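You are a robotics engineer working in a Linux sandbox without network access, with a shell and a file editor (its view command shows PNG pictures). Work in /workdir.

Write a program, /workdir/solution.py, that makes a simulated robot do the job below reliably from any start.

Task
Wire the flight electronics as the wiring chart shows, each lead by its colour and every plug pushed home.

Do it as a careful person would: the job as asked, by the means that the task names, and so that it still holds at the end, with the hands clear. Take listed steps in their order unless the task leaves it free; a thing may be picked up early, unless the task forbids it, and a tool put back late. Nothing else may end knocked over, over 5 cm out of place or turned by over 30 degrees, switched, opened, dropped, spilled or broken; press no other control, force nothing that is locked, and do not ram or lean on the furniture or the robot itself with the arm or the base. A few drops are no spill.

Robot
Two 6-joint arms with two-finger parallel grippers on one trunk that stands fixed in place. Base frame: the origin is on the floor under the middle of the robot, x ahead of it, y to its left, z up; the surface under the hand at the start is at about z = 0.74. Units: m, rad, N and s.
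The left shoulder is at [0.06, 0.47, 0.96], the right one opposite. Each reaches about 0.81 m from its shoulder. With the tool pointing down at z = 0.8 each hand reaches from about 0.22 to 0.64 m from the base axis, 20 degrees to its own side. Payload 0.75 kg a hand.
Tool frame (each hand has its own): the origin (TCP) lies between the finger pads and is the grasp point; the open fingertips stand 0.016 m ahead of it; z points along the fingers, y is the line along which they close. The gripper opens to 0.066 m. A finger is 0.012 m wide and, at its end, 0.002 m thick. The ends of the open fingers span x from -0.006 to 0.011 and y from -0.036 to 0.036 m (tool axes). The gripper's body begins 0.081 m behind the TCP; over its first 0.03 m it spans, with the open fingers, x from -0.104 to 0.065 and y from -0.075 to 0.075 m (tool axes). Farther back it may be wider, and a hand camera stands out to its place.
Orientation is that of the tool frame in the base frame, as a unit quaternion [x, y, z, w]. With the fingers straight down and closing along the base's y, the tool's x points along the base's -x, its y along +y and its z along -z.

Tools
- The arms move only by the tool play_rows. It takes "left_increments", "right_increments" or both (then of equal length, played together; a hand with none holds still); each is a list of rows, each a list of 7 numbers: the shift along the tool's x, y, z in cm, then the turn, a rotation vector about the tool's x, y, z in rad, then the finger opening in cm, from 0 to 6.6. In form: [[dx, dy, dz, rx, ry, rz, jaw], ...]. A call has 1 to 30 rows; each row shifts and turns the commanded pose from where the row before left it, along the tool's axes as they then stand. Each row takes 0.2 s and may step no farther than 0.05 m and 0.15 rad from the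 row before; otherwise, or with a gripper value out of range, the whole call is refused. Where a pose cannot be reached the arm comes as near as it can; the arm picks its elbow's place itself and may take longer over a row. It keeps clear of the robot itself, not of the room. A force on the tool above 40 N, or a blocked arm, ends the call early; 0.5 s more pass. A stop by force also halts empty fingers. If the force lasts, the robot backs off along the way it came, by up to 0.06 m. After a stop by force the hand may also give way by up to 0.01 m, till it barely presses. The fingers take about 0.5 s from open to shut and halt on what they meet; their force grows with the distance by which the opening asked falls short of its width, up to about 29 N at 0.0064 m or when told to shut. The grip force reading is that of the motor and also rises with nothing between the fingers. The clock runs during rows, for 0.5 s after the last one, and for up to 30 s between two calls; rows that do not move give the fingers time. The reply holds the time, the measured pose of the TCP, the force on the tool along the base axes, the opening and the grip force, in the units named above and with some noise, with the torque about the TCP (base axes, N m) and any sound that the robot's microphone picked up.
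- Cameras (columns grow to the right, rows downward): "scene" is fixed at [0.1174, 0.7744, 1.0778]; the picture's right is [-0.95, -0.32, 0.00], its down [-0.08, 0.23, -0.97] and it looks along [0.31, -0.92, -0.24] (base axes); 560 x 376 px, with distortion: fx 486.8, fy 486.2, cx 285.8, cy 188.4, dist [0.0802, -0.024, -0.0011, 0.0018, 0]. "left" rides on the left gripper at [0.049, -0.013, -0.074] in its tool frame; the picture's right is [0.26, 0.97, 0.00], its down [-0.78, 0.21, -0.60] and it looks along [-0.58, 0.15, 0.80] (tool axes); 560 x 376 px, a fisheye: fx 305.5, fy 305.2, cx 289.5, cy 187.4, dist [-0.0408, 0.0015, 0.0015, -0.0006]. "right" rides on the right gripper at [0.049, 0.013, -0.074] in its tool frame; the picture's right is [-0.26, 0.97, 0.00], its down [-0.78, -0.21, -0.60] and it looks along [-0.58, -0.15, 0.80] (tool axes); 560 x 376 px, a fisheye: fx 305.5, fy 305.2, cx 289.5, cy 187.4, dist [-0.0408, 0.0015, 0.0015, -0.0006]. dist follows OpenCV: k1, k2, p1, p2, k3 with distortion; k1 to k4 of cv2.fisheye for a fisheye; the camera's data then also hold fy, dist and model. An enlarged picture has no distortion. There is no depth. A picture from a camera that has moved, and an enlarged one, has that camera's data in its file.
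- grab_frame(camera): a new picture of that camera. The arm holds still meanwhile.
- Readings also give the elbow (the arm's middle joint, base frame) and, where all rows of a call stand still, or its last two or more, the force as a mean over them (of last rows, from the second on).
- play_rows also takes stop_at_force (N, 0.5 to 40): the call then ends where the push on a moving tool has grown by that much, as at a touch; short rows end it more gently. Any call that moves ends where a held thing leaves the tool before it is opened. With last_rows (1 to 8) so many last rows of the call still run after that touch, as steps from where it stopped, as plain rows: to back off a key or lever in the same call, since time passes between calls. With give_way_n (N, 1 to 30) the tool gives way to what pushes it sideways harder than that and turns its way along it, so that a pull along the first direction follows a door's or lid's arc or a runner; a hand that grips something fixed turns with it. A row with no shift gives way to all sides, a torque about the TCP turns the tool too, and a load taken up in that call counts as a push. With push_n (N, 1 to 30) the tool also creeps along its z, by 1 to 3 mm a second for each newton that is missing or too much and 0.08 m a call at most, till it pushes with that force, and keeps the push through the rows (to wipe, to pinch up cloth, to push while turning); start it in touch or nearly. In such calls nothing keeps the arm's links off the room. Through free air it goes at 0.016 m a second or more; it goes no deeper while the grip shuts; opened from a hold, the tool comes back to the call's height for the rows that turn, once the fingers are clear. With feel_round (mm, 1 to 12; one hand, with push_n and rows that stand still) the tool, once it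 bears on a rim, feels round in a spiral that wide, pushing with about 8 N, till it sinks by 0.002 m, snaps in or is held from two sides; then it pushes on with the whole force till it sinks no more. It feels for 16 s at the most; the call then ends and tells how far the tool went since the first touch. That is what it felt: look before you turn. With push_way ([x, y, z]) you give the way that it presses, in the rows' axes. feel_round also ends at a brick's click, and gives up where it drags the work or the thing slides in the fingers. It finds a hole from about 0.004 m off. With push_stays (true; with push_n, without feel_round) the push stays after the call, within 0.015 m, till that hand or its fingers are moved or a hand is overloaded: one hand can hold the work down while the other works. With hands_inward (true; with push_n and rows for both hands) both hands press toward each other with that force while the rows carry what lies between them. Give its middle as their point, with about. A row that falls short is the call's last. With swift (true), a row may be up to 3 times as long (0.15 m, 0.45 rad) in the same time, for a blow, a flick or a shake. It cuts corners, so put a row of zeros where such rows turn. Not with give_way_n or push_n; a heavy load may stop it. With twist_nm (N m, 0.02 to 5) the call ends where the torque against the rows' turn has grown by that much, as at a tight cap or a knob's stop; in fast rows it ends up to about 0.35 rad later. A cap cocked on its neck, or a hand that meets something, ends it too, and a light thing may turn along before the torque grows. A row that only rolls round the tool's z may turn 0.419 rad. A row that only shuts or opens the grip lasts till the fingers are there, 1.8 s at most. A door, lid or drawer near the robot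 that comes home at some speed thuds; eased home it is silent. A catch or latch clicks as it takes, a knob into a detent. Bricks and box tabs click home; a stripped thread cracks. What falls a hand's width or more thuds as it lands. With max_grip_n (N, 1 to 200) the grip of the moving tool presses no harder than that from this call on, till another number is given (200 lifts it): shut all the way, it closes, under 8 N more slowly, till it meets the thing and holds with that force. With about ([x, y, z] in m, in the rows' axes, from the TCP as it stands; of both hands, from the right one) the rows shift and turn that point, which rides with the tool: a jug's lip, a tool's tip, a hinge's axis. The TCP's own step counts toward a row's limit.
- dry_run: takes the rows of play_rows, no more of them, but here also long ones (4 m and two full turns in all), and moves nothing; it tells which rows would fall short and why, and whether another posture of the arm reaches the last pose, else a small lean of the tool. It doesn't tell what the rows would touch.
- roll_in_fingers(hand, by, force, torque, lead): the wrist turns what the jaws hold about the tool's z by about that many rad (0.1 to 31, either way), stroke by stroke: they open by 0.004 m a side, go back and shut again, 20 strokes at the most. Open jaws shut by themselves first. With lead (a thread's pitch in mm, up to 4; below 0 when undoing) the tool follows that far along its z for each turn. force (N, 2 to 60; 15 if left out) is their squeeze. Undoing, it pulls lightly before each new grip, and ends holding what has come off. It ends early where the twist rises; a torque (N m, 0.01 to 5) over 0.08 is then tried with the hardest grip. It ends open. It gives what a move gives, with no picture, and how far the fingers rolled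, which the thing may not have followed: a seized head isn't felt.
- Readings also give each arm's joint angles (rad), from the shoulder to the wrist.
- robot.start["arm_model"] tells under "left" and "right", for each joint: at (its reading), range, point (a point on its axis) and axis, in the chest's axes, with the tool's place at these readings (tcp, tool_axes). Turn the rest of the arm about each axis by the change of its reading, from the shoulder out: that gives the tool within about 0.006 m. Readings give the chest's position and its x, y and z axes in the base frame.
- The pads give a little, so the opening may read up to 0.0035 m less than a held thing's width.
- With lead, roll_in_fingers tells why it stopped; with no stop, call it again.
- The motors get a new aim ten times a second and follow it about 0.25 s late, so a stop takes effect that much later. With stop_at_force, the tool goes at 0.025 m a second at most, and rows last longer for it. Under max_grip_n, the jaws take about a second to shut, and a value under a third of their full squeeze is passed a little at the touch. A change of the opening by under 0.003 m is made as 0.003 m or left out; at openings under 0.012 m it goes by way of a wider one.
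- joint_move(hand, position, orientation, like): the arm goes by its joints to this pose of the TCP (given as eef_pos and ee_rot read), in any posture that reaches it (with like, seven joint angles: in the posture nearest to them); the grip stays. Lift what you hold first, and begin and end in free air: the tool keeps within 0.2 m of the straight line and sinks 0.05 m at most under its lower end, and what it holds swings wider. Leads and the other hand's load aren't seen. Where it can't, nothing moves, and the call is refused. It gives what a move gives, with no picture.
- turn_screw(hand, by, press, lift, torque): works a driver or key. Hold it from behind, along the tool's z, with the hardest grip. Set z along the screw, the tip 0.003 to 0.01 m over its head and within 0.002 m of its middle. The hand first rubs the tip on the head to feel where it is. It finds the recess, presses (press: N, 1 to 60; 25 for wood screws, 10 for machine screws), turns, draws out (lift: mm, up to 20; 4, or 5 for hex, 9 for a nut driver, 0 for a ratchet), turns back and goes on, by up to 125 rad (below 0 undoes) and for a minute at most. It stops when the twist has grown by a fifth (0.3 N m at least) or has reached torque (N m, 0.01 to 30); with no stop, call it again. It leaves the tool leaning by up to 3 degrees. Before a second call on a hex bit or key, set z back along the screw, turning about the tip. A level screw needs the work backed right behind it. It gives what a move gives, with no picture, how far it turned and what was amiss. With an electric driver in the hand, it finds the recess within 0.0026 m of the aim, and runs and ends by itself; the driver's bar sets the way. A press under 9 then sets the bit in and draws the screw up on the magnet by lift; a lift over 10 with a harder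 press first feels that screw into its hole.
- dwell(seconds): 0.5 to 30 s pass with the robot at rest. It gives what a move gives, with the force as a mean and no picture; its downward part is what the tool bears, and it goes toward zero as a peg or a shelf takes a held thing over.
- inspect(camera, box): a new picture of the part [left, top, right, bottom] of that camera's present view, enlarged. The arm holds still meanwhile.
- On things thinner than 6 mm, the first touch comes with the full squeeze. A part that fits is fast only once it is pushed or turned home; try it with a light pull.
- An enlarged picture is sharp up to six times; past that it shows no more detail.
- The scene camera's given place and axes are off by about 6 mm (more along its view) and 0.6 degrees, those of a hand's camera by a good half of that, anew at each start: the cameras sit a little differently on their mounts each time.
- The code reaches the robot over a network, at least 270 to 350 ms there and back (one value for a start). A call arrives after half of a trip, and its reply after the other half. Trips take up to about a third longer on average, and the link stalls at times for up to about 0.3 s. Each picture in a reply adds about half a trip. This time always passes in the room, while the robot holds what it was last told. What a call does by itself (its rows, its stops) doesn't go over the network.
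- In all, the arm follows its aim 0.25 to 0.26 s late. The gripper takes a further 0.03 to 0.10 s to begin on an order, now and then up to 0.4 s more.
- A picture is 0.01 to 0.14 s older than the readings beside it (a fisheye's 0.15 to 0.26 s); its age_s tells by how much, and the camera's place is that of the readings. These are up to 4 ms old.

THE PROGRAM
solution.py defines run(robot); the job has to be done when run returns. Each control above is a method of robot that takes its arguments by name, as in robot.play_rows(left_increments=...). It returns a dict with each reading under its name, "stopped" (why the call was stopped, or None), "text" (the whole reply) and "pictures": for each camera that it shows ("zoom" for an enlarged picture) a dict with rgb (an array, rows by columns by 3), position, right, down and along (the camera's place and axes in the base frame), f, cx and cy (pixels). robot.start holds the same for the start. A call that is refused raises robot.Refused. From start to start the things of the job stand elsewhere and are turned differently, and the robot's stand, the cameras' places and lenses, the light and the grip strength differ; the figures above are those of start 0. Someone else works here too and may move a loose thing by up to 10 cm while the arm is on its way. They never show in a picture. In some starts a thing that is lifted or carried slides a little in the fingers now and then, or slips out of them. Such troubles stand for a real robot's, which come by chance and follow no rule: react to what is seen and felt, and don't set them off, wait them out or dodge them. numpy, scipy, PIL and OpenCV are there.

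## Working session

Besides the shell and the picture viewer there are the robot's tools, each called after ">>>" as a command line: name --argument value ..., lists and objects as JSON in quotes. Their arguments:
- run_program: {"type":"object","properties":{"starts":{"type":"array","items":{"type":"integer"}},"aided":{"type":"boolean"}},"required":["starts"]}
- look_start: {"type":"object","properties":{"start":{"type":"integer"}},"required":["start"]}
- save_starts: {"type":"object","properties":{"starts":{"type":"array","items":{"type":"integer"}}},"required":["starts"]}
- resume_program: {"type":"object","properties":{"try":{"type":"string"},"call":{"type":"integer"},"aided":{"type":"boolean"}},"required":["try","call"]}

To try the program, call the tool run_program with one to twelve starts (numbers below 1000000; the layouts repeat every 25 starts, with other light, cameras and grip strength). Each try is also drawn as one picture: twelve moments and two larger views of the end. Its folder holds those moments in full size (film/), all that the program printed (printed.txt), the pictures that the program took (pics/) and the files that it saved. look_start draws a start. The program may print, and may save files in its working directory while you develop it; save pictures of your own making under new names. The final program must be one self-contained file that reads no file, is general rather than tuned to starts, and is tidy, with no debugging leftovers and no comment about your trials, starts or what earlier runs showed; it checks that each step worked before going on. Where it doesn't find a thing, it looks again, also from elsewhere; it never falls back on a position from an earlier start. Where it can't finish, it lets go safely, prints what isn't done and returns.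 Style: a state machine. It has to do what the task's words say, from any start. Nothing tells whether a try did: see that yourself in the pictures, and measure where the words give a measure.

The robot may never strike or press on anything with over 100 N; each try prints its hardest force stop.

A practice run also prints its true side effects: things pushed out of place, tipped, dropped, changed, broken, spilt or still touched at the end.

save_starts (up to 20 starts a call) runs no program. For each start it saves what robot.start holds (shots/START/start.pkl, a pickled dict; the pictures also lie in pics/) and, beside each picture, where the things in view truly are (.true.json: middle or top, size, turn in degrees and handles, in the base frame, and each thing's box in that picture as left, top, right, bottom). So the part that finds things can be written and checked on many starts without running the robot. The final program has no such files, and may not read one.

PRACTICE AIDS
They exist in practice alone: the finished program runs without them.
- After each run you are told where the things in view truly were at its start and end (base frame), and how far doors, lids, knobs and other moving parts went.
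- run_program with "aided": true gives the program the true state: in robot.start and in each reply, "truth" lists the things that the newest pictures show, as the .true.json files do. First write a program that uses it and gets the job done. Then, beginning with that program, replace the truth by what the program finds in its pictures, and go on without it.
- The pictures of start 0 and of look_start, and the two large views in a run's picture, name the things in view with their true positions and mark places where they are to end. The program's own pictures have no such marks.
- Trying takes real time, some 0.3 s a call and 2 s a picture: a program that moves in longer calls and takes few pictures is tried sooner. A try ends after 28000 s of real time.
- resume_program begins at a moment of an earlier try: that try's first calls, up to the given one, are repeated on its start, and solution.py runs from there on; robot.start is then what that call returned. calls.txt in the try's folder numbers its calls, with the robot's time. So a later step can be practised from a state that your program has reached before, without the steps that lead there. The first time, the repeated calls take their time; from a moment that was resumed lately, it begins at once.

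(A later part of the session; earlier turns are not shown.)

View /workdir/tmp/mz.png

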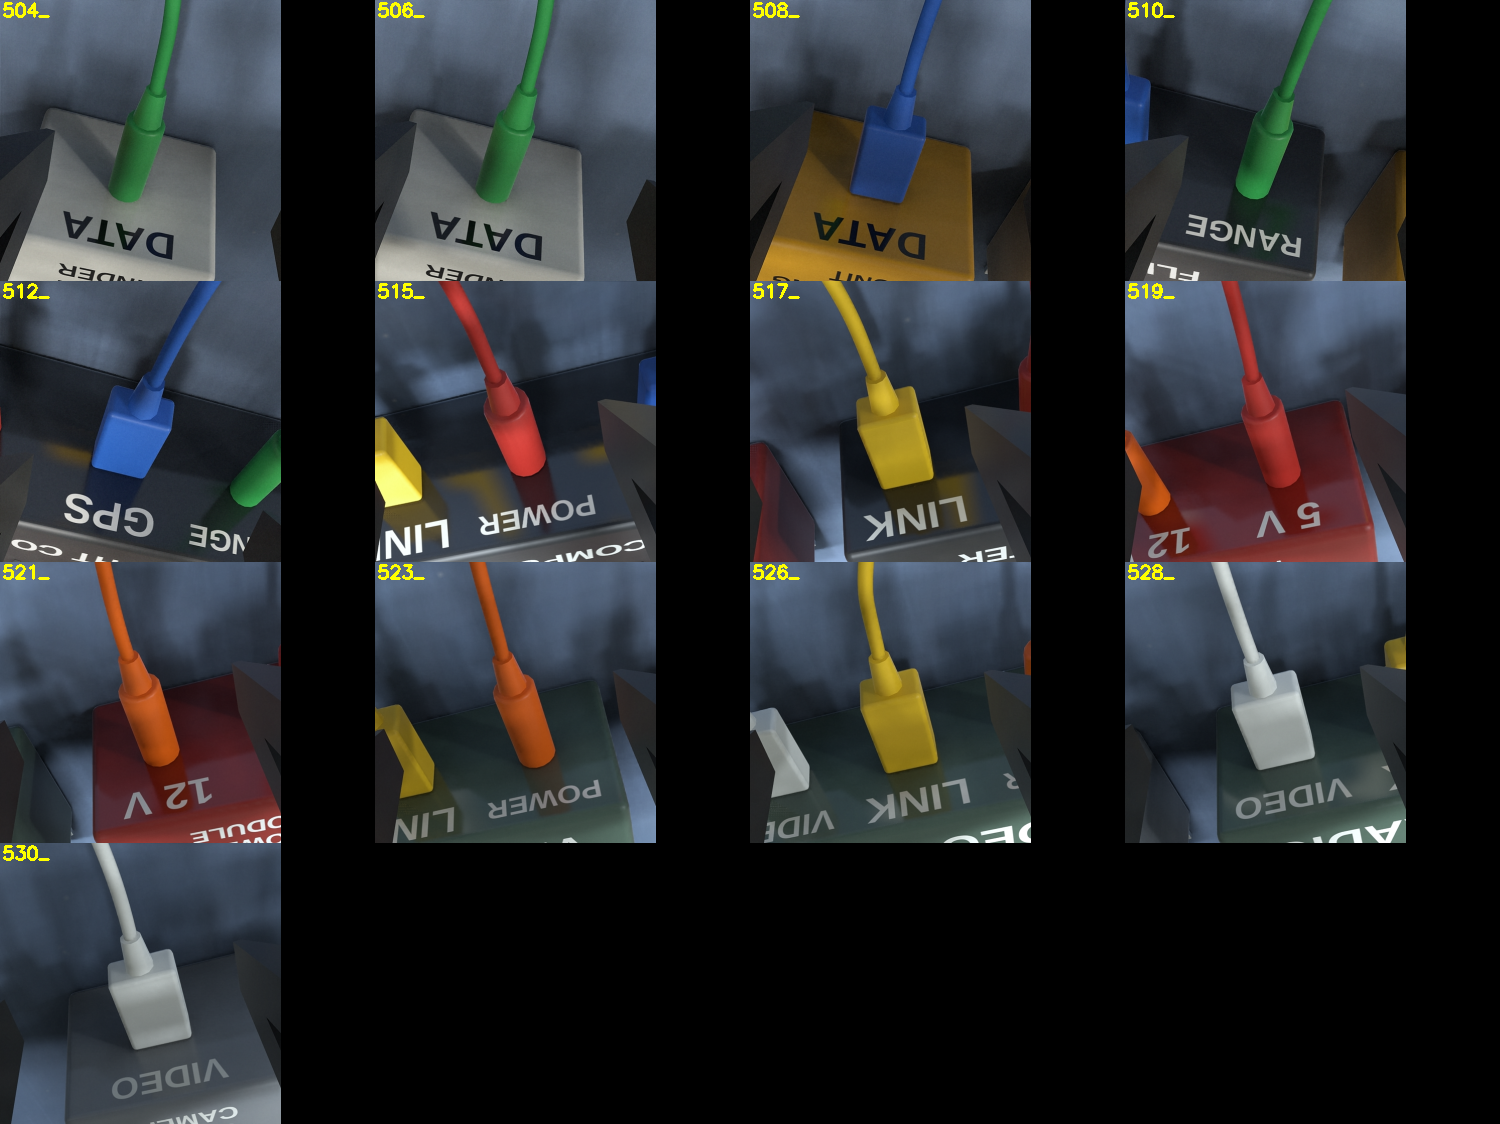

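```bash
cd /workdir && grep -n "HOME_GAP\|SHORT\|def review\|def gap\|def is_home\|def seat" solution.py | head -40; for s in 211 212 213 214 215 216 217 218 219 220 221 222; do echo -n "$s: "; ls runs/047_start$s/pics | grep png | sort -n | tail -13 | cut -d_ -f1 | tr '\n' ' '; echo; done
```

```text
1232:SHORTEST_COURSE = 0.33  # a traced lead that is shorter than this has been cut short
1307:    if length < SHORTEST_COURSE or is_own.mean() < 0.5:
1623:HOME_GAP = 1.0 * MM     # a plug that seems to stand out farther than this is pushed again
2010:    def review(self):
2308:            self.leeway[port] = LATCHED_GAP if was_home and not has_snapped else HOME_GAP
211: 517 519 521 523 527 529 531 533 535 537 539 541 544 
212: 638 640 642 644 646 648 650 654 656 658 660 663 665 
213: 516 518 520 523 525 527 529 532 535 537 539 541 543 
214: 504 506 508 510 512 515 517 519 521 523 526 528 530 
215: 563 565 567 569 571 574 576 578 580 582 585 587 590 
216: 518 520 522 524 528 530 532 534 536 538 540 542 545 
217: 532 534 536 538 541 543 545 548 550 552 554 556 559 
218: 593 595 597 599 601 603 605 609 611 613 615 618 620 
219: 586 588 590 592 594 597 599 602 604 606 608 610 613 
220: 527 529 531 534 536 538 540 543 545 547 549 552 554 
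221: 540 542 544 546 548 551 553 556 558 560 562 565 567 
222: 570 572 574 577 579 581 583 586 588 590 592 595 597 
```

```bash
cd /workdir && cat src/j_job.py
```

```text
# ---------------------------------------------------------------------------------------------
# The job: a state machine. Each state is a method that returns the next one.
# ---------------------------------------------------------------------------------------------

SURVEY = (("right", -0.2), ("right", -0.42), ("left", 0.0), ("left", 0.2))
PARKING = {"left": (0.34, 0.3, 0.93), "right": (0.34, -0.44, 0.93)}
SEARCH_GRID = [np.array([x, y, 0]) for x in (-0.07, -0.2) for y in np.arange(-0.5, 0.34, 0.09)]
LOOKING_OFFSET = np.array([-0.035, 0, 0.05])  # of the tool from its hold on a plug that is in
HOME_GAP = 1.0 * MM     # a plug that seems to stand out farther than this is pushed again
LATCHED_GAP = 1.6 * MM  # one that stands out less than this is at its socket's catch, or past it
SOCKET_PLAY = 2 * DEG   # by which a plug that is home may stand askew
HARDEST_PUSH = 34.5     # N as read; one more step would meet the robot's force limit
MAT_TOUCH = 8.5         # N of upward force that tell that the fingers have come down on something
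CLEAR_VIEW = 0.025      # fingers that are less open hide too much of the plug under them
POKES_PER_GRASP = 4
MOST_MISHAPS = 20
MOST_COMBINGS = 30      # moves that may be spent on undoing twists


def search_bench(picture):
    """The best fix of a picture over all the places where the row of units may stand."""
    doubt = spread([0.03, 0.03, 0.006], 3 * DEG)
    return max((locate(picture, inverse(pose([x, y, 0.737])) @ picture.read, doubt, 0.035)
                for x in np.arange(0.47, 0.63, 0.03) for y in np.arange(-0.12, 0.1, 0.035)),
               key=lambda fix: fix.support * fix.is_sound)


def bench_from(sightings):
    """The bench's pose in the base frame, from pairs of a camera's read pose and its fix."""
    def residuals(bench):
        return np.concatenate([step_between(read, bench @ camera) / np.repeat([0.005, 2.5 * DEG], 3)
                               for read, camera in sightings])

    guess = pose(np.mean([read[:3, 3] - camera[:3, 3] for read, camera in sightings], axis=0))
    return fit_pose(residuals, guess, guess, spread(0.1, [0.001, 0.001, 0.2]), 4.0)[0]


def plug_in_socket(picture, shape, port):
    """The pose of such a plug in this port, or None if the picture shows none."""
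    def fit(out, pitch=0, yaw=0):
        guess = at_socket(port) @ pose((shape.nose - out) / 2 * EX, turn([0, pitch, yaw]))
        doubt = spread([2 * MM, 0.5 * MM, 0.5 * MM + out / 8], 1.5 * DEG + 5 * out + np.hypot(pitch, yaw) / 4)
        return fit_plug(picture, shape, picture.camera, guess @ pose(-(shape.nose + out) / 2 * EX), doubt, 2 * MM)

    plug, match = max(map(fit, (0, 4 * MM, 8 * MM)), key=lambda found: found[1])
    if match < 0.6:
        leans = itertools.product(np.array([-14, 0, 14]) * DEG, repeat=2)
        askew = max((fit(3 * MM, *lean) for lean in leans), key=lambda found: found[1])
        plug, match = askew if askew[1] > match + 0.15 else (plug, match)
    note("gap", port.name, np.array([-1000 * plug[0, 3], 10 * match]), step_between(at_socket(port), plug))
    return plug if match > 0.4 else None


def skew(plug):
    """How far a plug is turned in its socket beyond the socket's play."""
    yaw = heading(plug[:3, 0])
    return yaw - np.clip(yaw, -SOCKET_PLAY, SOCKET_PLAY)


class Job:
    def __init__(self, robot):
        self.robot = robot
        self.hands = {side: Hand(robot, side) for side in ("right", "left")}
        self.hand = self.hands["left"]
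        self.leads = [Lead(colour) for colour in WIRING]
        self.lead_at = {port: lead for lead in self.leads for port in lead.ports}
        self.leeway = {}         # for each plug that was pushed home, how far out it may seem and still count so
        self.proud = {}          # ports whose plug is in but not home, with its pose once the fingers set it straight
        self.unchecked = set()   # ports to look at before going on
        self.searched = []       # where the mat was looked at in the search for a plug
        self.shunned = set()     # the stations at which the chosen plug could not be taken
        self.twists = {}         # by pair of leads, as last traced
        self.traced_row = None   # the leads of the loose plugs from left to right, as last traced
        self.combings_left = MOST_COMBINGS
        self.is_reviewed = self.is_lost = False
        self.mishaps = 0
        # The step in hand: a plug, the port it is for, and the spot where it is to lie if it does not go in now.
        self.lead = self.number = self.plug = self.port = self.wanted = self.spot = None
        self.view = self.lie = self.rooms = self.grasp = self.held = self.centred = None
        self.pokes = self.replans = 0

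    def run(self):
        state = self.survey
        while state is not None:
            note("STATE", state.__name__)
            try:
                state = state()
            except (Halted, self.robot.Refused, LookupError, ValueError, cv2.error):
                note("MISHAP", traceback.format_exc()[-300:].replace("\n", " / "))
                self.mishaps += 1
                state = self.recover if self.mishaps < MOST_MISHAPS and self.hand.bench is not None else self.finish

    # ----- helpers

    def filled_ports(self):
        return [port for lead in self.leads for port in lead.filled]

    def use(self, hand):
        """Makes this hand the working one and gets the other out of its way."""
        for other in self.hands.values():
            if other is not hand and not other.is_parked:
                self.park(other)
        self.hand = hand

    def park(self, hand):
        hand.go(shifted(hand.tool, max(0.0, 0.86 - hand.tool[2, 3]) * EZ),
                pose(PARKING[hand.side], tool_axes(0, 5 * DEG)), stride=0.04)
        hand.is_parked = True

    def travel(self, *places):
        """Takes the empty hand through these places, over everything that lies on the way there."""
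        here = self.hand.place()
        ends = [shifted(end, max(0.0, TRAVEL_HEIGHT - end[2, 3]) * EZ) for end in (here, places[0])]
        is_near = np.linalg.norm((here - places[0])[:2, 3]) < 0.03
        self.hand.move(*([] if is_near else ends), *places, stride=0.035)

    def look_at_mat(self, point):
        """Looks down at a point of the mat and records the plugs in sight. Returns whether a hand got there."""
        self.searched.append(point)
        point = np.clip(point, [-0.27, MAT_ENDS[0] + 0.115, 0], [-0.03, MAT_ENDS[1], 0.005])
        aim = point if self.port is None else (2 * point + self.port.place) / 3
        for hand in sorted(self.hands.values(), key=lambda hand: abs(apply(hand.bench, aim)[1] - hand.pivots[0, 1])
                           - 0.1 * (hand is self.hand)):
            place = viewing_place(hand, point, self.filled_ports())
            if place is not None:
                self.use(hand)
                hand.jaw = OPEN
                self.travel(place)
                self.view = hand.photograph()
                hand.orient(self.view)
                self.record_plugs(self.view)
                return True
        return False

    def record_plugs(self, picture):
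        for port in self.filled_ports():
            hide_plug(picture, SHAPES[port.kind], inverse(picture.camera) @ at_socket(port), 0.002)
        for lead in self.leads:
            lead.record(picture)
        note("lying", {lead.colour: [(*np.round(1000 * middle_of(plug)[:2]).astype(int).tolist(), round(heading(plug[:3, 0]) / DEG)) for plug in lead.loose] for lead in self.leads if lead.loose})

    def examine(self, port):
        """Looks from just above whether the plug of this port is in, and whether it is home."""
        hand, lead = self.hand, self.lead_at[port]
        picture = hand.photograph(apply(inverse(hand.place()), port.place + [[0, 0, 0.03], [-0.055, 0, -0.005]]))
        fingers = picture.hidden
        hide_plug(picture, lead.shape, inverse(hand.camera()) @ at_socket(port), 0)
        hand.orient(picture)
        picture.hidden = fingers
        plug = plug_in_socket(picture, lead.shape, port)
        self.unchecked.discard(port)
        self.proud.pop(port, None)
        lead.filled = [other for other in lead.filled if other is not port] + [port] * (plug is not None)
        del lead.loose[2 - len(lead.filled):]
        if plug is None:
            self.unchecked.add(port)
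            lead.last_place = middle_of(at_socket(port))
        elif -plug[0, 3] + lead.shape.width * abs(skew(plug)) > self.leeway.get(port, -np.inf):
            self.proud[port] = pose(plug[:3, 3], turn(-skew(plug) * EZ) @ plug[:3, :3])

    def grasp_in_socket(self, port, plug):
        others = [other for other in self.filled_ports() if other is not port]
        return choose_grasp(self.hands.values(), SHAPES[port.kind], plug, [at_socket(port)], ALL_CLEAR,
                            PLUGGING_PITCHES, others, is_on_mat=False)

    def grasp_to_plug_in(self, plug, rooms):
        return choose_grasp(self.hands.values(), self.lead.shape, plug, way_in(self.port), rooms,
                            PLUGGING_PITCHES, self.filled_ports())

    def spots(self, picture, toll):
        """Yields a few good spots for the plug from which it can go to its port."""
        shoulder = min((apply(inverse(hand.bench), hand.pivots[0]) for hand in self.hands.values()),
                       key=lambda place: abs(place[1] - self.port.place[1]))
        tried = []
        for spot in free_spots(picture, self.leads, self.lead, self.number, self.port, self.wanted, shoulder, toll):
            if len(tried) < 16 and all(distance(spot, other) > 0.012 + 0.002 * len(tried) for other in tried):
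                tried.append(spot)
                if self.wanted is not None or self.grasp_to_plug_in(spot, ALL_CLEAR) is not None:
                    note("spot", spot[:2, 3] * 1000)
                    yield spot

    def rooms_at(self, stations):
        return {station: self.rooms[station] for station in stations if station not in self.shunned}

    def is_hemmed_in(self):
        """Whether the fingers would pinch a cord, or the plug would take one along to its socket."""
        is_hooked = self.spot is None and is_covered(self.lie, self.rooms, self.grasp.station)
        return is_hooked or self.grasp.spare < LEAST_SPARE

    def is_passing(self, spot):
        """Whether the plug's way to this spot leads past a loose plug of another lead."""
        start, end = middle_of(self.plug)[1], middle_of(spot)[1]
        return any(passes(start, end, plug.y) for plug in loose_row(self.leads) if plug.lead is not self.lead)

    def cramping_plug(self):
        """Another lead's plug whose cord seems to lie against the chosen one, and the side it is on; or None."""
        right, left, _ = self.rooms[self.grasp.station]
        side, (x, y) = 1 if left < right else -1, middle_of(self.plug)[:2]
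        near = [plug for plug in loose_row(self.leads) if plug.lead is not self.lead
                and 0 < side * (plug.y - y) < 0.06 and plug.x > x + 0.02 and plug.lead.shifts < SHIFTS_PER_LEAD]
        return (min(near, key=lambda plug: abs(plug.y - y)), side) if near else None

    def way_to_lay(self):
        """A grasp and a better spot for the plug, or None. From under a cord it must not drag that cord along."""
        plug, lie, rooms, makeshift = self.plug, self.lie, self.rooms_at(MOVING_STATIONS), None
        is_under = is_covered(lie, self.rooms)
        for spot in self.spots(self.view, 1.5 if self.grasp is None else 6):
            if is_under and self.wanted is None and self.is_passing(spot):
                continue
            if np.abs(step_between(plug, spot) / [0.012, 0.012, 1, 1, 1, 0.25]).max() < 1:
                if self.wanted is not None or self.grasp is not None:
                    break
                continue
            free = {station: room for station, room in rooms.items()
                    if not is_under or self.is_passing(spot) or is_way_free(self.view, lie, plug, spot, station)}
            for choice in [free] + [rooms] * (makeshift is None):
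                grasp = choose_grasp(self.hands.values(), lie, plug, [lifted(spot), spot], choice,
                                     MOVING_PITCHES, self.filled_ports())
                if grasp is not None and choice is free and (grasp.spare > LEAST_SPARE or len(free) == len(rooms)):
                    return grasp, spot
            makeshift = makeshift or grasp and (grasp, spot)
        return makeshift

    def way_to_tip(self):
        """A grasp on the boot of a plug that lies on its edge, and the pose from which it will fall flat.

        The cord's twist may undo that, so it is tried to either side in turn, and then after laying the plug elsewhere.
        """
        rooms = {BOOT_STATION: self.rooms[BOOT_STATION]}
        for back in (0, 0.03, 0.06, 0.1) if self.lead.tippings % 3 < 2 else ():
            first, last = (-1) ** self.lead.tippings * TIPPING_ROLLS
            place = apply(self.plug, -back * EX)
            spot = pose([*place[:2], self.plug[2, 3]], turn(heading(self.plug[:3, 0]) * EZ) @ turn((last - first) * EX))
            grasp = choose_grasp(self.hands.values(), self.lie, self.plug, [spot], rooms, MOVING_PITCHES,
                                 self.filled_ports(), first)
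            if grasp is not None:
                return grasp, spot
        return None, None

    def tip(self):
        """The held plug's tip from the middle of the socket's mouth: (depth, left, up) and its turn."""
        return step_between(pose(self.port.place), self.hand.place() @ self.held @ pose(self.lead.shape.nose * EX))

    def holding(self, plug):
        """The tool's place at which the held plug has this pose."""
        return plug @ inverse(self.held)

    def holds_plug(self):
        """Whether the fingers are shut on the plug alone. To be laid aside, it may be held less neatly."""
        if self.hand.jaw > 0:
            return False
        excess = self.hand.width + PAD_GIVE - self.grasp.width
        return abs(excess) < 1.1 * MM if self.spot is None else self.hand.width > MM and abs(excess) < 6 * MM

    def sight(self, is_first=False):
        """Measures the held plug and the socket in one picture. Returns whether each was found."""
        hand, shape = self.hand, self.lead.shape
        label = apply(inverse(hand.place()), self.port.place + [0, 0, 0.026])
        picture = hand.photograph([label, apply(self.held, np.array([shape.back, 0, -0.003]))])
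        pad = apply(self.held, -self.grasp.station * EX)

        def fit(pivot, slide, slack, reach):
            guess = pose(pad + slide * EZ, turn(pivot * EY)) @ pose(-pad) @ self.held
            doubt = slack ** 2 * spread([2.5 * MM, 0.7 * MM, 2.5 * MM], [1.5 * DEG, 6 * DEG, 1.5 * DEG])
            return fit_plug(picture, shape, hand.true_mount, guess, doubt, reach, 1)

        held, match = fit(0, 0, 1, 3 * MM) if is_first else fit(0, 0, 0.25, 0.9 * MM)
        if match < 0.68:
< truncated lines 269-461 >
...   self.plug, self.shunned = plug, self.shunned | {self.grasp.station} if is_unmoved else set()
        return self.plan

    def plan(self):
        """Chooses a grasp that serves for plugging in, or else one for laying the plug better."""
        self.plug = pose([*self.plug[:2, 3], self.lie.height / 2], squared(self.plug)[:3, :3])
        self.grasp = self.spot = None
        note("rooms", np.ravel(list(self.rooms.values())) * 1000)
        if self.lie.is_on_edge:
            self.grasp, self.spot = self.way_to_tip()
        elif self.wanted is None:
            self.grasp = self.grasp_to_plug_in(self.plug, self.rooms_at(PLUGGING_STATIONS))
        if self.grasp is None or self.is_hemmed_in() and self.lead.shifts < 2 * SHIFTS_PER_LEAD:
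            self.grasp, self.spot = self.way_to_lay() or (self.grasp, self.spot)
        if self.grasp is None:
            return self.choose
        if self.grasp.spare < LEAST_SPARE and self.cramping_plug() is not None:
            return self.make_way
        note("grasp", self.grasp.hand.side, "pitch %d station %d opening %.1f aside %.1f spare %.1f" % (round(self.grasp.pitch / DEG), round(self.grasp.station / MM), self.grasp.opening / MM, self.grasp.aside / MM, self.grasp.spare / MM), "relay" if self.spot is not None else "", "roll %d" % round(self.grasp.roll / DEG), "covered" * is_covered(self.lie, self.rooms))
        return self.hover

    def make_way(self):
        """Turns to the plug whose cord would be pinched with the chosen one, to lay it farther off."""
        plug, side = self.cramping_plug()
        self.lead, self.number, self.port, self.grasp = plug.lead, plug.number, plug.port, None
        self.wanted = spot_of(plug._replace(x=FRONT_ROW, y=plug.y + side * 0.025))
        self.lead.shifts += 1
        note("=====", self.lead.colour, self.port.name, "(way)")
        return self.find

    # ----- states that take a plug and move it

    def picture_of_plug(self, margin):
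        corners = [[x, y, 0] for x in (margin, self.lead.shape.back - margin) for y in (-margin, margin)]
        picture = self.hand.photograph(apply(inverse(self.hand.place()) @ self.plug, np.array(corners)))
        picture.camera = self.hand.camera()
        return picture

    def hover(self):
        """Looks at the plug from high above its grasp, since the arm's readings err anew in each posture."""
        grasp, hand = self.grasp, self.grasp.hand
        self.use(hand)
        hand.jaw = 0.05
        self.travel(*(raised(grasp.place(self.plug), height) for height in (0.075, 0.055)))
        picture = self.picture_of_plug(0.028)
        hand.orient(picture)
        yaws = heading(self.plug[:3, 0]) + np.arange(-15, 16, 5) * DEG
        found = spot_plugs(picture, self.lie, middle_of(self.plug), 0.028, yaws, 0.3)
        fingers = picture.hidden
        hide_other_leads(picture, self.lead.colour, 3)
        doubt = spread([4 * MM, 4 * MM, 4 * MM], [2 * DEG, 2 * DEG, 6 * DEG])
        fits = [fit_either_way(picture, self.lie, plug, doubt, 3.5 * MM) for _, plug in found]
        plug, match, lie = max(fits, key=lambda fit: fit[1] - 10 * distance(fit[0], self.plug), default=(None, 0, None))
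        note("hover", plug, "edge" * bool(lie and lie.is_on_edge), "%.2f" % match)
        if match < 0.45:
            return self.choose
        picture.hidden = fingers
        rooms, was_hemmed_in = free_room(picture, lie, plug), self.is_hemmed_in()
        self.plug, self.lie, self.replans = plug, lie, self.replans + 1
        if lie is grasp.shape:
            rooms = {station: np.minimum(room, self.rooms[station]) for station, room in rooms.items()}
        self.rooms = rooms
        note("rooms", np.ravel(list(self.rooms.values())) * 1000)
        self.grasp = Grasp(hand, lie, grasp.pitch, grasp.roll, grasp.station, rooms[grasp.station])
        is_worse = self.is_hemmed_in() and (not was_hemmed_in or self.grasp.spare < grasp.spare - 2 * MM)
        return self.plan if (is_worse or lie is not grasp.shape) and self.replans < 4 else self.take

    def retake(self):
        """Chooses a grasp on a plug that stands in its socket but is not home."""
        self.port = next(port for port in self.proud if self.lead_at[port].tries < TRIES_PER_LEAD)
        self.lead, self.plug, self.is_reviewed = self.lead_at[self.port], self.proud[self.port], False
        self.lead.tries += 1
        self.grasp = self.grasp_in_socket(self.port, self.plug)
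        note("=====", self.lead.colour, self.port.name, "(retake)")
        if self.grasp is None:
            return self.choose
        self.use(self.grasp.hand)
        return self.take

    def take(self):
        """Looks once more from close above the plug, goes down and shuts the fingers on it."""
        grasp, hand, colour = self.grasp, self.hand, self.lead.colour
        is_in = self.port in self.proud
        hand.jaw = grasp.opening if is_in else max(grasp.opening, CLEAR_VIEW)
        for _ in range(3):
            self.travel(*(raised(grasp.place(self.plug), height) for height in (0.04, 0.03, 0.022)))
            if is_in:
                self.examine(self.port)
                plug, is_sure = self.proud.get(self.port), True
            else:
                picture = self.picture_of_plug(0.012)
                hide_other_leads(picture, colour, 4)
                plug, match = fit_lying(picture, grasp.shape, self.plug, spread(2.5 * MM, 2.5 * DEG), 3 * MM)
                note("close", plug, "%.2f" % match)
                plug, is_sure = plug if match > 0.45 else None, abs(plug[2, 3] - self.plug[2, 3]) < 3.5 * MM
            if plug is None:
                return self.rise
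            self.plug = plug
            miss = step_between(raised(grasp.place(plug), 0.022), hand.place())
            if is_sure and np.linalg.norm(miss[:2]) < 0.007 and abs(miss[5]) < 4 * DEG:
                break
        if hand.jaw > grasp.opening:
            hand.grip(grasp.opening)
        place = grasp.place(self.plug)
        above = raised(place, 0.014)
        hand.shift(((above - hand.place())[:3, 3], 2), ((place - above)[:3, 3], 3))
        miss = step_between(place, hand.place())
        note("descended", miss)
        if miss[2] > 1.3 * MM and hand.force[2] < MAT_TOUCH:
            hand.shift((-miss[:3], 1))
        if hand.force[2] > MAT_TOUCH:
            hand.relax()
            if step_between(place, hand.place())[2] > 5 * MM:
                return self.rise
        hand.grip(0.0)
        miss = step_between(place, hand.place())
        note("gripped", miss, "width %.1f" % (1000 * hand.width))
        if not self.holds_plug():
            return self.let_go
        self.held = shifted(grasp.held(self.plug), -(place[:3, :3].T @ miss[:3]) * [1, 0, 1])
        self.plug = hand.place() @ self.held
        return self.lean if is_in else self.carry if self.spot is None else self.lay

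    def lay(self):
        """Lays the held plug at its spot. One that is tipped over or may be under a cord is kept low on the way."""
        lead, spot = self.lead, shifted(self.spot, (self.plug[2, 3] - self.lie.height / 2 + MM) * EZ)
        is_under = self.grasp.spare < 0 or is_covered(self.lie, self.rooms)
        is_low = self.grasp.roll or is_under and not self.is_passing(spot)
        height = (0.012 if is_low else CARRY_HEIGHT - self.spot[2, 3]) * EZ
        way = [shifted(self.plug, 0.008 * EZ), shifted(self.plug, height), shifted(spot, height),
               shifted(spot, 0.008 * EZ), spot]
        lead.shifts, lead.tippings = lead.shifts + (self.wanted is None), lead.tippings + self.lie.is_on_edge
        self.hand.move(*map(self.holding, way), stride=0.015)
        lead.loose[self.number], lead.last_place = squared(self.spot), middle_of(self.spot)
        return self.let_go

    def carry(self):
        """Brings the plug before its socket and measures how it lies in the fingers."""
        way = [shifted(self.plug, 0.012 * EZ), lifted(self.plug)] + way_in(self.port)[:2]
        self.hand.move(*map(self.holding, way), stride=0.018)
        note("carried", "width %.1f" % (1000 * self.hand.width))
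        if not self.holds_plug():
            return self.let_go
        self.pokes = 0
        return self.align if self.sight(is_first=True)[0] else self.put_back

    def put_back(self):
        """Draws the held plug away from the units and lays it on the mat, to be taken anew."""
        lead, here = self.lead, self.hand.place() @ self.held
        back = shifted(here, min(0.0, -0.04 - here[0, 3]) * EX)
        lead.loose[self.number] = pose([-0.1, here[1, 3], lead.shape.height / 2])
        self.spot = next(self.spots(None, 3), lead.loose[self.number])
        spot = shifted(self.spot, 0.003 * EZ)
        way = [back, pose([*back[:2, 3], CARRY_HEIGHT], back[:3, :3]), lifted(spot), shifted(spot, 0.01 * EZ), spot]
        self.hand.move(*map(self.holding, way), stride=0.015)
        lead.loose[self.number], lead.last_place = self.spot, middle_of(self.spot)
        return self.let_go

    def let_go(self):
        """Opens the fingers a little."""
        self.held = None
        self.hand.grip(max(self.hand.width, self.grasp.width) + 0.01)
        return self.rise

    def rise(self):
        """Draws the empty hand back along its fingers, clear of the leads."""
        place = self.hand.place()
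        if place[2, 3] < 0.07:
            self.hand.move(raised(place, 0.07 - place[2, 3]), stride=0.015)
        return self.choose

    def recover(self):
        """After a move that ended early: sets down what is still held, and looks anew."""
        if self.hand.jaw > 0:
            return self.rise
        if self.port in self.proud or self.held is not None and self.spot is None and self.tip()[0] > 2 * MM:
            return self.release
        if self.held is not None and self.holds_plug() and self.spot is None:
            return self.put_back
        self.lead.last_place = self.hand.place()[:3, 3]
        return self.let_go

    # ----- states that plug in

    def align(self):
        """Comes straight at the socket from behind and stops a little short, in line with it."""
        hand = self.hand
        for _ in range(3):
            way = [self.holding(at_socket(self.port, depth)) for depth in (-0.028, -0.013, -0.011, None)]
            if hand.ease(way) < -0.3 or strikes(shifted(way[-1], -0.008 * EX), hand.width, []):
                return self.put_back
            hand.move(*way[:-1], stride=0.007)
            if not self.holds_plug():
                return self.recover
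            is_plug_seen, is_socket_seen = self.sight()
            tip, is_seen = self.tip(), is_plug_seen and is_socket_seen
            is_square = np.linalg.norm(tip[3 + self.lead.shape.is_round:]) < 2.5 * DEG
            if is_seen and is_square and np.linalg.norm(tip[1:3]) < 3 * MM:
                return self.probe
        self.is_lost = not is_socket_seen
        return self.probe if is_seen else self.put_back

    def probe(self):
        """Sets the tip on the socket's lead-in and looks whether a light push has centred it there."""
        hand, tip = self.hand, self.tip()
        hand.shift((np.r_[-tip[0] - 0.004, -tip[1:3]], 3))
        tip = self.tip()
        note("near", tip)
        self.centred = [shifted(frame, -hand.bench[:3, 1:3] @ tip[1:3]) for frame in (hand.tool, hand.aim)]
        hand.shift((np.r_[0.001, -0.7 * tip[1:3]], 1), ((-0.0007 - tip[0]) * EX, 5))
        note("poke", self.tip(), hand.force)
        self.pokes += 1
        self.heard("snap", "click")
        self.press(5)
        if not self.holds_plug():
            return self.recover
        self.sight()
        tip = self.tip()
        return self.push if tip[0] > -1.5 * MM and abs(tip[1]) < 1.4 * MM and abs(tip[2]) < 1.2 * MM else self.withdraw

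    def withdraw(self):
        """Takes the push off a plug that has not gone in."""
        self.hand.relax()
        note("missed")
        return self.align if self.pokes < POKES_PER_GRASP else self.put_back

    def lean(self):
        """Takes up the joints' play against a plug that was taken anew in its socket."""
        hand = self.hand
        self.heard("snap", "click")
        self.sight(is_first=True)
        ahead = shifted(hand.tool, 0.0012 * hand.bench[:3, 0])
        hand.follow([ahead])
        self.centred = [ahead, hand.aim]
        note("leant", self.tip())
        return self.push

    def push(self):
        """Pushes harder step by step till the plug snaps home, or till the arm or the grip can give no more.

        A plug counts as home if it snapped in or stayed where it was under a second push, and also looks so.
        """
        hand, port, is_retaken = self.hand, self.port, self.port in self.proud
        is_nearly_home = is_retaken and -self.proud[port][0, 3] < LATCHED_GAP
        is_firm = apply(inverse(self.held), FINGERTIP)[2] < 0
        note("firm", "%.1f" % (-1000 * apply(inverse(self.held), FINGERTIP)[2]))
        has_snapped = False
        try:
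            for force in range(7, 16 if not is_firm else 22 if is_nearly_home else 32 if is_retaken else 28, 2):
                has_snapped |= self.heard("snap", "click")
                if has_snapped and force > 15 or np.linalg.norm(hand.force) > HARDEST_PUSH:
                    break
                if force > 17 and self.tip()[0] < 2.3 * MM and not is_retaken:
                    return self.withdraw
                self.press(force)
        except Halted:
            pass
        hand.relax()
        has_snapped |= self.heard("snap", "click")
        was_home = self.leeway.pop(port, None) is not None
        if has_snapped or is_nearly_home:
            self.leeway[port] = LATCHED_GAP if was_home and not has_snapped else HOME_GAP
        return self.release if has_snapped or is_retaken or self.tip()[0] > 2.3 * MM else self.withdraw

    def release(self):
        """Lets go of a plug that is in, rises, and looks whether it is home."""
        hand, lead = self.hand, self.lead
        if self.port not in self.proud:
            del lead.loose[self.number]
        self.held = None
        self.unchecked.add(self.port)
        hand.grip(lead.shape.width + 0.011)
        place = hand.place()
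        hand.move(raised(place, 0.03), shifted(place, LOOKING_OFFSET), stride=0.015)
        hand.grip(0.045)
        self.examine(self.port)
        return self.choose

    def finish(self):
        """Takes both hands clear and tells what is not done."""
        for hand in self.hands.values():
            try:
                if hand.jaw == 0:
                    hand.grip(hand.width + 0.01)
                self.park(hand)
            except (Halted, self.robot.Refused):
                print(f"The {hand.side} hand could not be parked.")
        for port, lead in self.lead_at.items():
            if port not in lead.filled or port in self.proud:
                print(f"Not done: the {lead.colour} lead is not home in {port.name}.")
        return None


def run(robot):
    Job(robot).run()
```

```bash
cd /workdir && cat runs/047_start214/pics/515_zoom.json; echo; sed -n 1,200p src/a_geom.py | grep -n "class Picture" -A60; grep -n "def photograph" -A45 solution.py
```

```text
{"position": [0.4245, -0.0284, 0.8586], "right": [0.188, 0.9799, 0.0678], "down": [0.3921, -0.1381, 0.9096], "along": [0.9006, -0.1444, -0.4101], "f": 1031.6, "cx": 256.1, "cy": 520.6, "age_s": 0.229}
114:class Picture:
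115-    """A hand camera's picture, plain or enlarged.
116-
117-    `read` is the camera's pose as the arm reads it; `camera` is its best known pose at the bench, and `doubt`
118-    the covariance of that.
119-    """
120-
121-    def __init__(self, data):
122-        self.rgb = np.asarray(data["rgb"], np.float32)
123-        self.grey = np.sqrt(self.rgb.mean(axis=2) + 6)
124-        self.size = np.array(self.grey.shape[::-1])
125-        self.focal = np.array([data["f"], data.get("fy", data["f"])], float)
126-        self.centre = np.array([data["cx"], data["cy"]], float)
127-        self.fisheye = np.array(data["dist"], float) if data.get("model") == "fisheye" else None
128-        axes = np.array([data["right"], data["down"], data["along"]], float).T
129-        self.read = pose(data["position"], square(axes))
130-        self.hidden = np.zeros(self.grey.shape, np.uint8)
131-        self.camera = self.doubt = self.mat = None
132-
133-    def project(self, points):
134-        """Pixels of points given in the camera's frame."""
135-        if self.fisheye is None:
136-            flat = points[..., :2] / np.maximum(points[..., 2:], 1e-4)
137-        else:
138-            radius = np.hypot(points[..., 0], points[..., 1]) + 1e-12
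139-            angle = np.arctan2(radius, points[..., 2])
140-            bent = angle * np.polyval(np.r_[self.fisheye[::-1], 1], np.minimum(angle, 1.4) ** 2)
141-            flat = points[..., :2] * (bent / radius)[..., None]
142-        return flat * self.focal + self.centre
143-
144-    def shows(self, pixels, margin=2):
145-        inside = np.all((pixels > margin) & (pixels < self.size - 1 - margin), axis=-1)
146-        if self.fisheye is not None:
147-            inside &= np.linalg.norm((pixels - self.centre) / self.focal, axis=-1) < 0.98
148-        return inside
149-
150-    def hide(self, points, margin=0.0, rank=1):
151-        """Marks the hull of these points (camera frame) as covered; nearer covers have a higher rank."""
152-        hull = cv2.convexHull(np.round(self.project(points)).astype(np.int32))
153-        width = int(2 * margin * self.focal[0] / np.linalg.norm(points.mean(axis=0))) + 1
154-        cover = cv2.polylines(cv2.fillConvexPoly(np.zeros_like(self.hidden), hull, rank), [hull], True, rank, width)
155-        self.hidden = np.maximum(self.hidden, cover)
156-
157-    def shows_freely(self, pixels, margin=2, rank=0):
158-        return self.shows(pixels, margin) & (sample(self.hidden, pixels) <= rank)
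159-
160-
161-def fit_pose(residuals, start, prior, covariance, scale, rounds=3):
162-    """Robust least squares for a pose. Returns it, its covariance and the residuals' weights."""
163-    frame, information = start, np.linalg.inv(covariance)
164-    for _ in range(rounds):
165-        now = residuals(frame)
166-        slopes = np.stack([(residuals(stepped(frame, s)) - now) / 1e-6 for s in np.eye(6) * 1e-6], 1)
167-        weights = 1 / (1 + (now / scale) ** 2) ** 2
168-        normal = slopes.T @ (slopes * weights[:, None]) + information
169-        pull = slopes.T @ (weights * now) + information @ step_between(prior, frame)
170-        frame = stepped(frame, -np.linalg.solve(normal, pull))
171-    return frame, np.linalg.inv(normal), weights
172-
173-
960:    def photograph(self, points=None, widest=140):
961-        """A plain picture, or an enlarged one that holds these points of the tool frame, within so many pixels."""
962-        if points is None:
963-            picture = Picture(self.robot.grab_frame(camera=self.side)["pictures"][self.side])
964-        else:
965-            pixels = self.lens.project(apply(inverse(self.true_mount), np.asarray(points)))
966-            half = np.clip(np.ptp(pixels, axis=0).max() / 2 + 8, 60, widest)
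967-            middle = np.clip((pixels.min(axis=0) + pixels.max(axis=0)) / 2, half, self.lens.size - half)
968-            box = np.round(np.r_[middle - half, middle + half]).astype(int).tolist()
969-            picture = Picture(self.robot.inspect(camera=self.side, box=box)["pictures"]["zoom"])
970-        self.read_from(picture)
971-        picture.mat = mat_colour(picture, self.tint)
972-        for side in (-1, 1):
973-            for upper in (1, 2, 3):
974-                corners = finger_corners(self.width, side, FINGER[upper - 1:upper + 1])
975-                picture.hide(apply(inverse(self.true_mount), corners), rank=1 + int(side * self.mount[1, 3] > 0))
976-        return picture
977-
978-    def read_from(self, picture):
979-        self.tool = picture.read @ inverse(self.mount)
980-        self.joints = self.solve(self.tool, self.joints)[0]
981-
982-    def grow_doubt(self):
983-        """Allows for the way gone. Returns the covariance of the camera's pose and its slopes by the errors."""
984-        travel = step_between(self.last_seen_from, self.tool)
985-        kept = np.exp(-(np.linalg.norm(travel[:3]) + 0.3 * np.linalg.norm(travel[3:]) + 0.002) / ERROR_SPANS)
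986-        self.errors, self.last_seen_from = kept * self.errors, self.tool
987-        self.covariance = np.outer(kept, kept) * self.covariance + np.diag((1 - kept ** 2) * ERROR_SIZES ** 2)
988-        tool, slopes = self.forward(self.joints + self.errors[:6])
989-        slopes[:3] += np.cross(slopes[3:].T, tool[:3, :3] @ self.true_mount[:3, 3]).T
990-        slopes = np.hstack([np.kron(np.eye(2), self.bench[:3, :3].T) @ slopes, np.eye(6, 3), np.eye(6)])
991-        return slopes @ self.covariance @ slopes.T, slopes
992-
993-    def orient(self, picture):
994-        """Corrects the hand's place by the labels in its newest picture. Returns their fix."""
995-        doubt, guess = self.grow_doubt()[0], self.camera()
996-        variances = np.diag(doubt)
997-        reach = 4 * np.sqrt(variances[:3].max() + variances[3:].max() * (guess[0, 3] ** 2 + guess[2, 3] ** 2))
998-        fix = locate(picture, guess, doubt, np.clip(reach, 0.004, 0.03))
999-        if fix.is_sound:
1000-            self.adopt(fix)
1001-        picture.camera, picture.doubt = self.camera(), fix.covariance if fix.is_sound else doubt
1002-        return fix
1003-
1004-    def adopt(self, fix):
1005-        """Shares out among the errors what lies between the camera's supposed pose and this fix."""
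```

```bash
cd /workdir && grep -n "def orient" -A40 solution.py; grep -n "^def locate" -A50 solution.py; grep -n "^PORTS" -A22 solution.py; cat mkjob.py
```

```text
993:    def orient(self, picture):
994-        """Corrects the hand's place by the labels in its newest picture. Returns their fix."""
995-        doubt, guess = self.grow_doubt()[0], self.camera()
996-        variances = np.diag(doubt)
997-        reach = 4 * np.sqrt(variances[:3].max() + variances[3:].max() * (guess[0, 3] ** 2 + guess[2, 3] ** 2))
998-        fix = locate(picture, guess, doubt, np.clip(reach, 0.004, 0.03))
999-        if fix.is_sound:
1000-            self.adopt(fix)
1001-        picture.camera, picture.doubt = self.camera(), fix.covariance if fix.is_sound else doubt
1002-        return fix
1003-
1004-    def adopt(self, fix):
1005-        """Shares out among the errors what lies between the camera's supposed pose and this fix."""
1006-        doubt, slopes = self.grow_doubt()
1007-        gain = self.covariance @ slopes.T @ np.linalg.inv(doubt)
1008-        for _ in range(4):
1009-            self.errors = self.errors + gain @ step_between(self.camera(), fix.camera)
1010-        self.covariance = self.covariance - gain @ (doubt - fix.covariance - spread(0.1 * MM, 0.03 * DEG)) @ gain.T
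1011-
1012-    def ease(self, places):
1013-        """How well the arm goes through these places in turn: 1 with room to spare, 0 or less if it cannot."""
1014-        angles, ease = self.solve(self.in_base(places[0]), self.home_joints(places[0]))[0], 1.0
1015-        for place in places:
1016-            angles, miss = self.solve(self.in_base(place), angles)
1017-            joints = angles - self.errors[:6]
1018-            room = np.minimum(joints - self.limits[:, 0], self.limits[:, 1] - joints)
1019-            ease = min(ease, 1 - miss / (0.3 * MM), (joints[2] - 0.3) / 0.25, (joints[4] - 0.12) / 0.2,
1020-                       (room[1] - 0.035) / 0.2, (room[[0, 3, 4, 5]].min() - 0.12) / 0.2)
1021-            if ease < -0.3:
1022-                break
1023-        return ease
1024-
1025-    def home_joints(self, place):
1026-        """A posture with the elbow up and the wrist bent down, facing this place."""
1027-        facing = heading(apply(self.bench, place[:3, 3]) - self.pivots[0])
1028-        waist = self.zero[0] + wrapped(facing - heading(self.zero_tool[:3, 3] - self.pivots[0])) * self.axes[0, 2]
1029-        return np.array([waist, 0.4, 1.3, 0, 1.2, self.zero[5] + waist - self.zero[0]])
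1030-
1031-
1032-# ---------------------------------------------------------------------------------------------
1033-# Grasps: where and how to take a plug.
424:def locate(picture, prior, covariance, reach=0.008):
425-    """The camera's pose in the bench frame, from a picture and a guess good to about `reach`."""
426-    camera, score = roughly_placed(picture, prior, covariance, reach, reach / 4)
427-    if score == 0:
428-        return Fix(prior, covariance)
429-    if reach > 0.005:
430-        camera = roughly_placed(picture, camera, covariance, 0.004, 0.0025)[0]
431-    return finely_placed(picture, camera, prior, covariance)
432-
433-
434-# ---------------------------------------------------------------------------------------------
435-# Plugs. Plug frame: origin in the middle of the shoulder, x along the nose, z up as it lies.
436-# ---------------------------------------------------------------------------------------------
437-
438-CORD_RADIUS = 2.0 * MM
439-
440-# Each kind of plug, in mm: the length, width and height of its body, its nose, and the rounding of its edges.
441-PLUGS = {"jack": (28.4, 11.2, 11.2, 12, 0.5), "barrel": (28.2, 12.2, 12.2, 8, 0.6), "flat": (28.4, 17.3, 10.2, 8, 1.4),
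442-         "square": (28.5, 17.3, 13.2, 11, 1.5), "video": (28.2, 19.4, 10.5, 8, 1.4)}
443-
444-# Each lead: its kind of plug, and its hue, the leeway in that, and its least saturation against the mat.
445-LEADS = {"green": ("jack", -135, 32, 0.35), "blue": ("flat", 130, 35, 0.22),
446-         "red": ("barrel", -9, 19, 0.45), "orange": ("barrel", -45, 18, 0.45),
447-         "yellow": ("square", -80, 18, 0.45), "white": ("video", None, None, None)}
448-
449-
450-class Shape:
451-    """A lead's plug as it lies: a round or flat body with a boot behind it and a nose in front."""
452-
453-    def __init__(self, colour, is_on_edge=False):
454-        self.colour, self.kind, self.is_on_edge = colour, LEADS[colour][0], is_on_edge
455-        self.length, self.width, self.height, self.nose, rounding = np.array(PLUGS[self.kind]) * MM
456-        mouth_width, mouth_height, self.is_round = MOUTHS[self.kind]
457-        if is_on_edge:
458-            self.width, self.height, mouth_width, mouth_height = self.height, self.width, mouth_height, mouth_width
459-        self.back = -(self.length + 12 * MM)
460-        self.tip = np.array([[x, y * mouth_width * MM / 2, z * mouth_height * MM / 2]
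461-                             for x in (0, self.nose) for y in (-1, 1) for z in (-1, 1)])
462-        self.body = self.rounded_body(rounding)
463-        self.boot = np.vstack([self.ring(-self.length, 4.05 * MM), self.ring(self.back, 2.6 * MM)])
464-        self.cord = np.vstack([self.ring(self.back, 1.15 * CORD_RADIUS),
465-                               self.ring(self.back - 8 * MM, 1.5 * CORD_RADIUS)])
466-
467-    def width_at(self, station):
468-        """The width so far behind the shoulder."""
469-        return self.width if station < self.length else 7 * MM if station < -self.back else 2 * CORD_RADIUS
470-
471-    @staticmethod
472-    def ring(x, radius):
473-        angles = np.arange(32) * np.pi / 16
474-        return np.c_[np.full(32, x), radius * np.cos(angles), radius * np.sin(angles)]
304:PORTS = {port.name: port for port in (
305-    Port("RANGE FINDER", "DATA", "jack", 237.16),
306-    Port("POSITIONING UNIT", "DATA", "flat", 146.73),
307-    Port("FLIGHT COMPUTER", "RANGE", "jack", 63.43),
308-    Port("FLIGHT COMPUTER", "GPS", "flat", 21.14),
309-    Port("FLIGHT COMPUTER", "POWER", "barrel", -21.14),
310-    Port("FLIGHT COMPUTER", "LINK", "square", -63.43),
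311-    Port("POWER MODULE", "5 V", "barrel", -138.0),
312-    Port("POWER MODULE", "12 V", "barrel", -182.16),
313-    Port("VIDEO RADIO", "POWER", "barrel", -257.73),
314-    Port("VIDEO RADIO", "LINK", "square", -301.02),
315-    Port("VIDEO RADIO", "VIDEO", "video", -344.34),
316-    Port("SURVEY CAMERA", "VIDEO", "video", -431.9))}
317-
318-
319-class Fix:
320-    """Where a picture was taken from, in the bench frame.
321-
322-    `support` counts the labels that match, in parts; `quality` is the share of the edges in sight that match.
323-    """
324-
325-    def __init__(self, camera, covariance, support=0.0, quality=0.0):
326-        self.camera, self.covariance, self.support = camera, covariance, support
# rebuild a Job by replaying a log through lib (no robot):  job=replay(run,n)
import pickle,glob,sys
import numpy as np
def replay(run,n,src=None):
    d=sorted(glob.glob('/workdir/runs/%s*'%run),key=len)[0]
    s,L=pickle.load(open(d+'/log.pkl','rb'))
    G={'__name__':'sol'}; exec(compile(open(src or d+'/solution.py').read(),'solution.py','exec'),G)
    class Stop(Exception): pass
    class R:
        Refused=KeyError; start=s; i=0
        def __getattr__(r,name):
            def f(**k):
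                if r.i>=n: raise Stop()
                assert L[r.i][0]==name,(r.i,name); r.i+=1; return L[r.i-1][2]
            return f
    job=G['Job'](R())
    try: job.run()
    except Stop: pass
    return job,G,L
```

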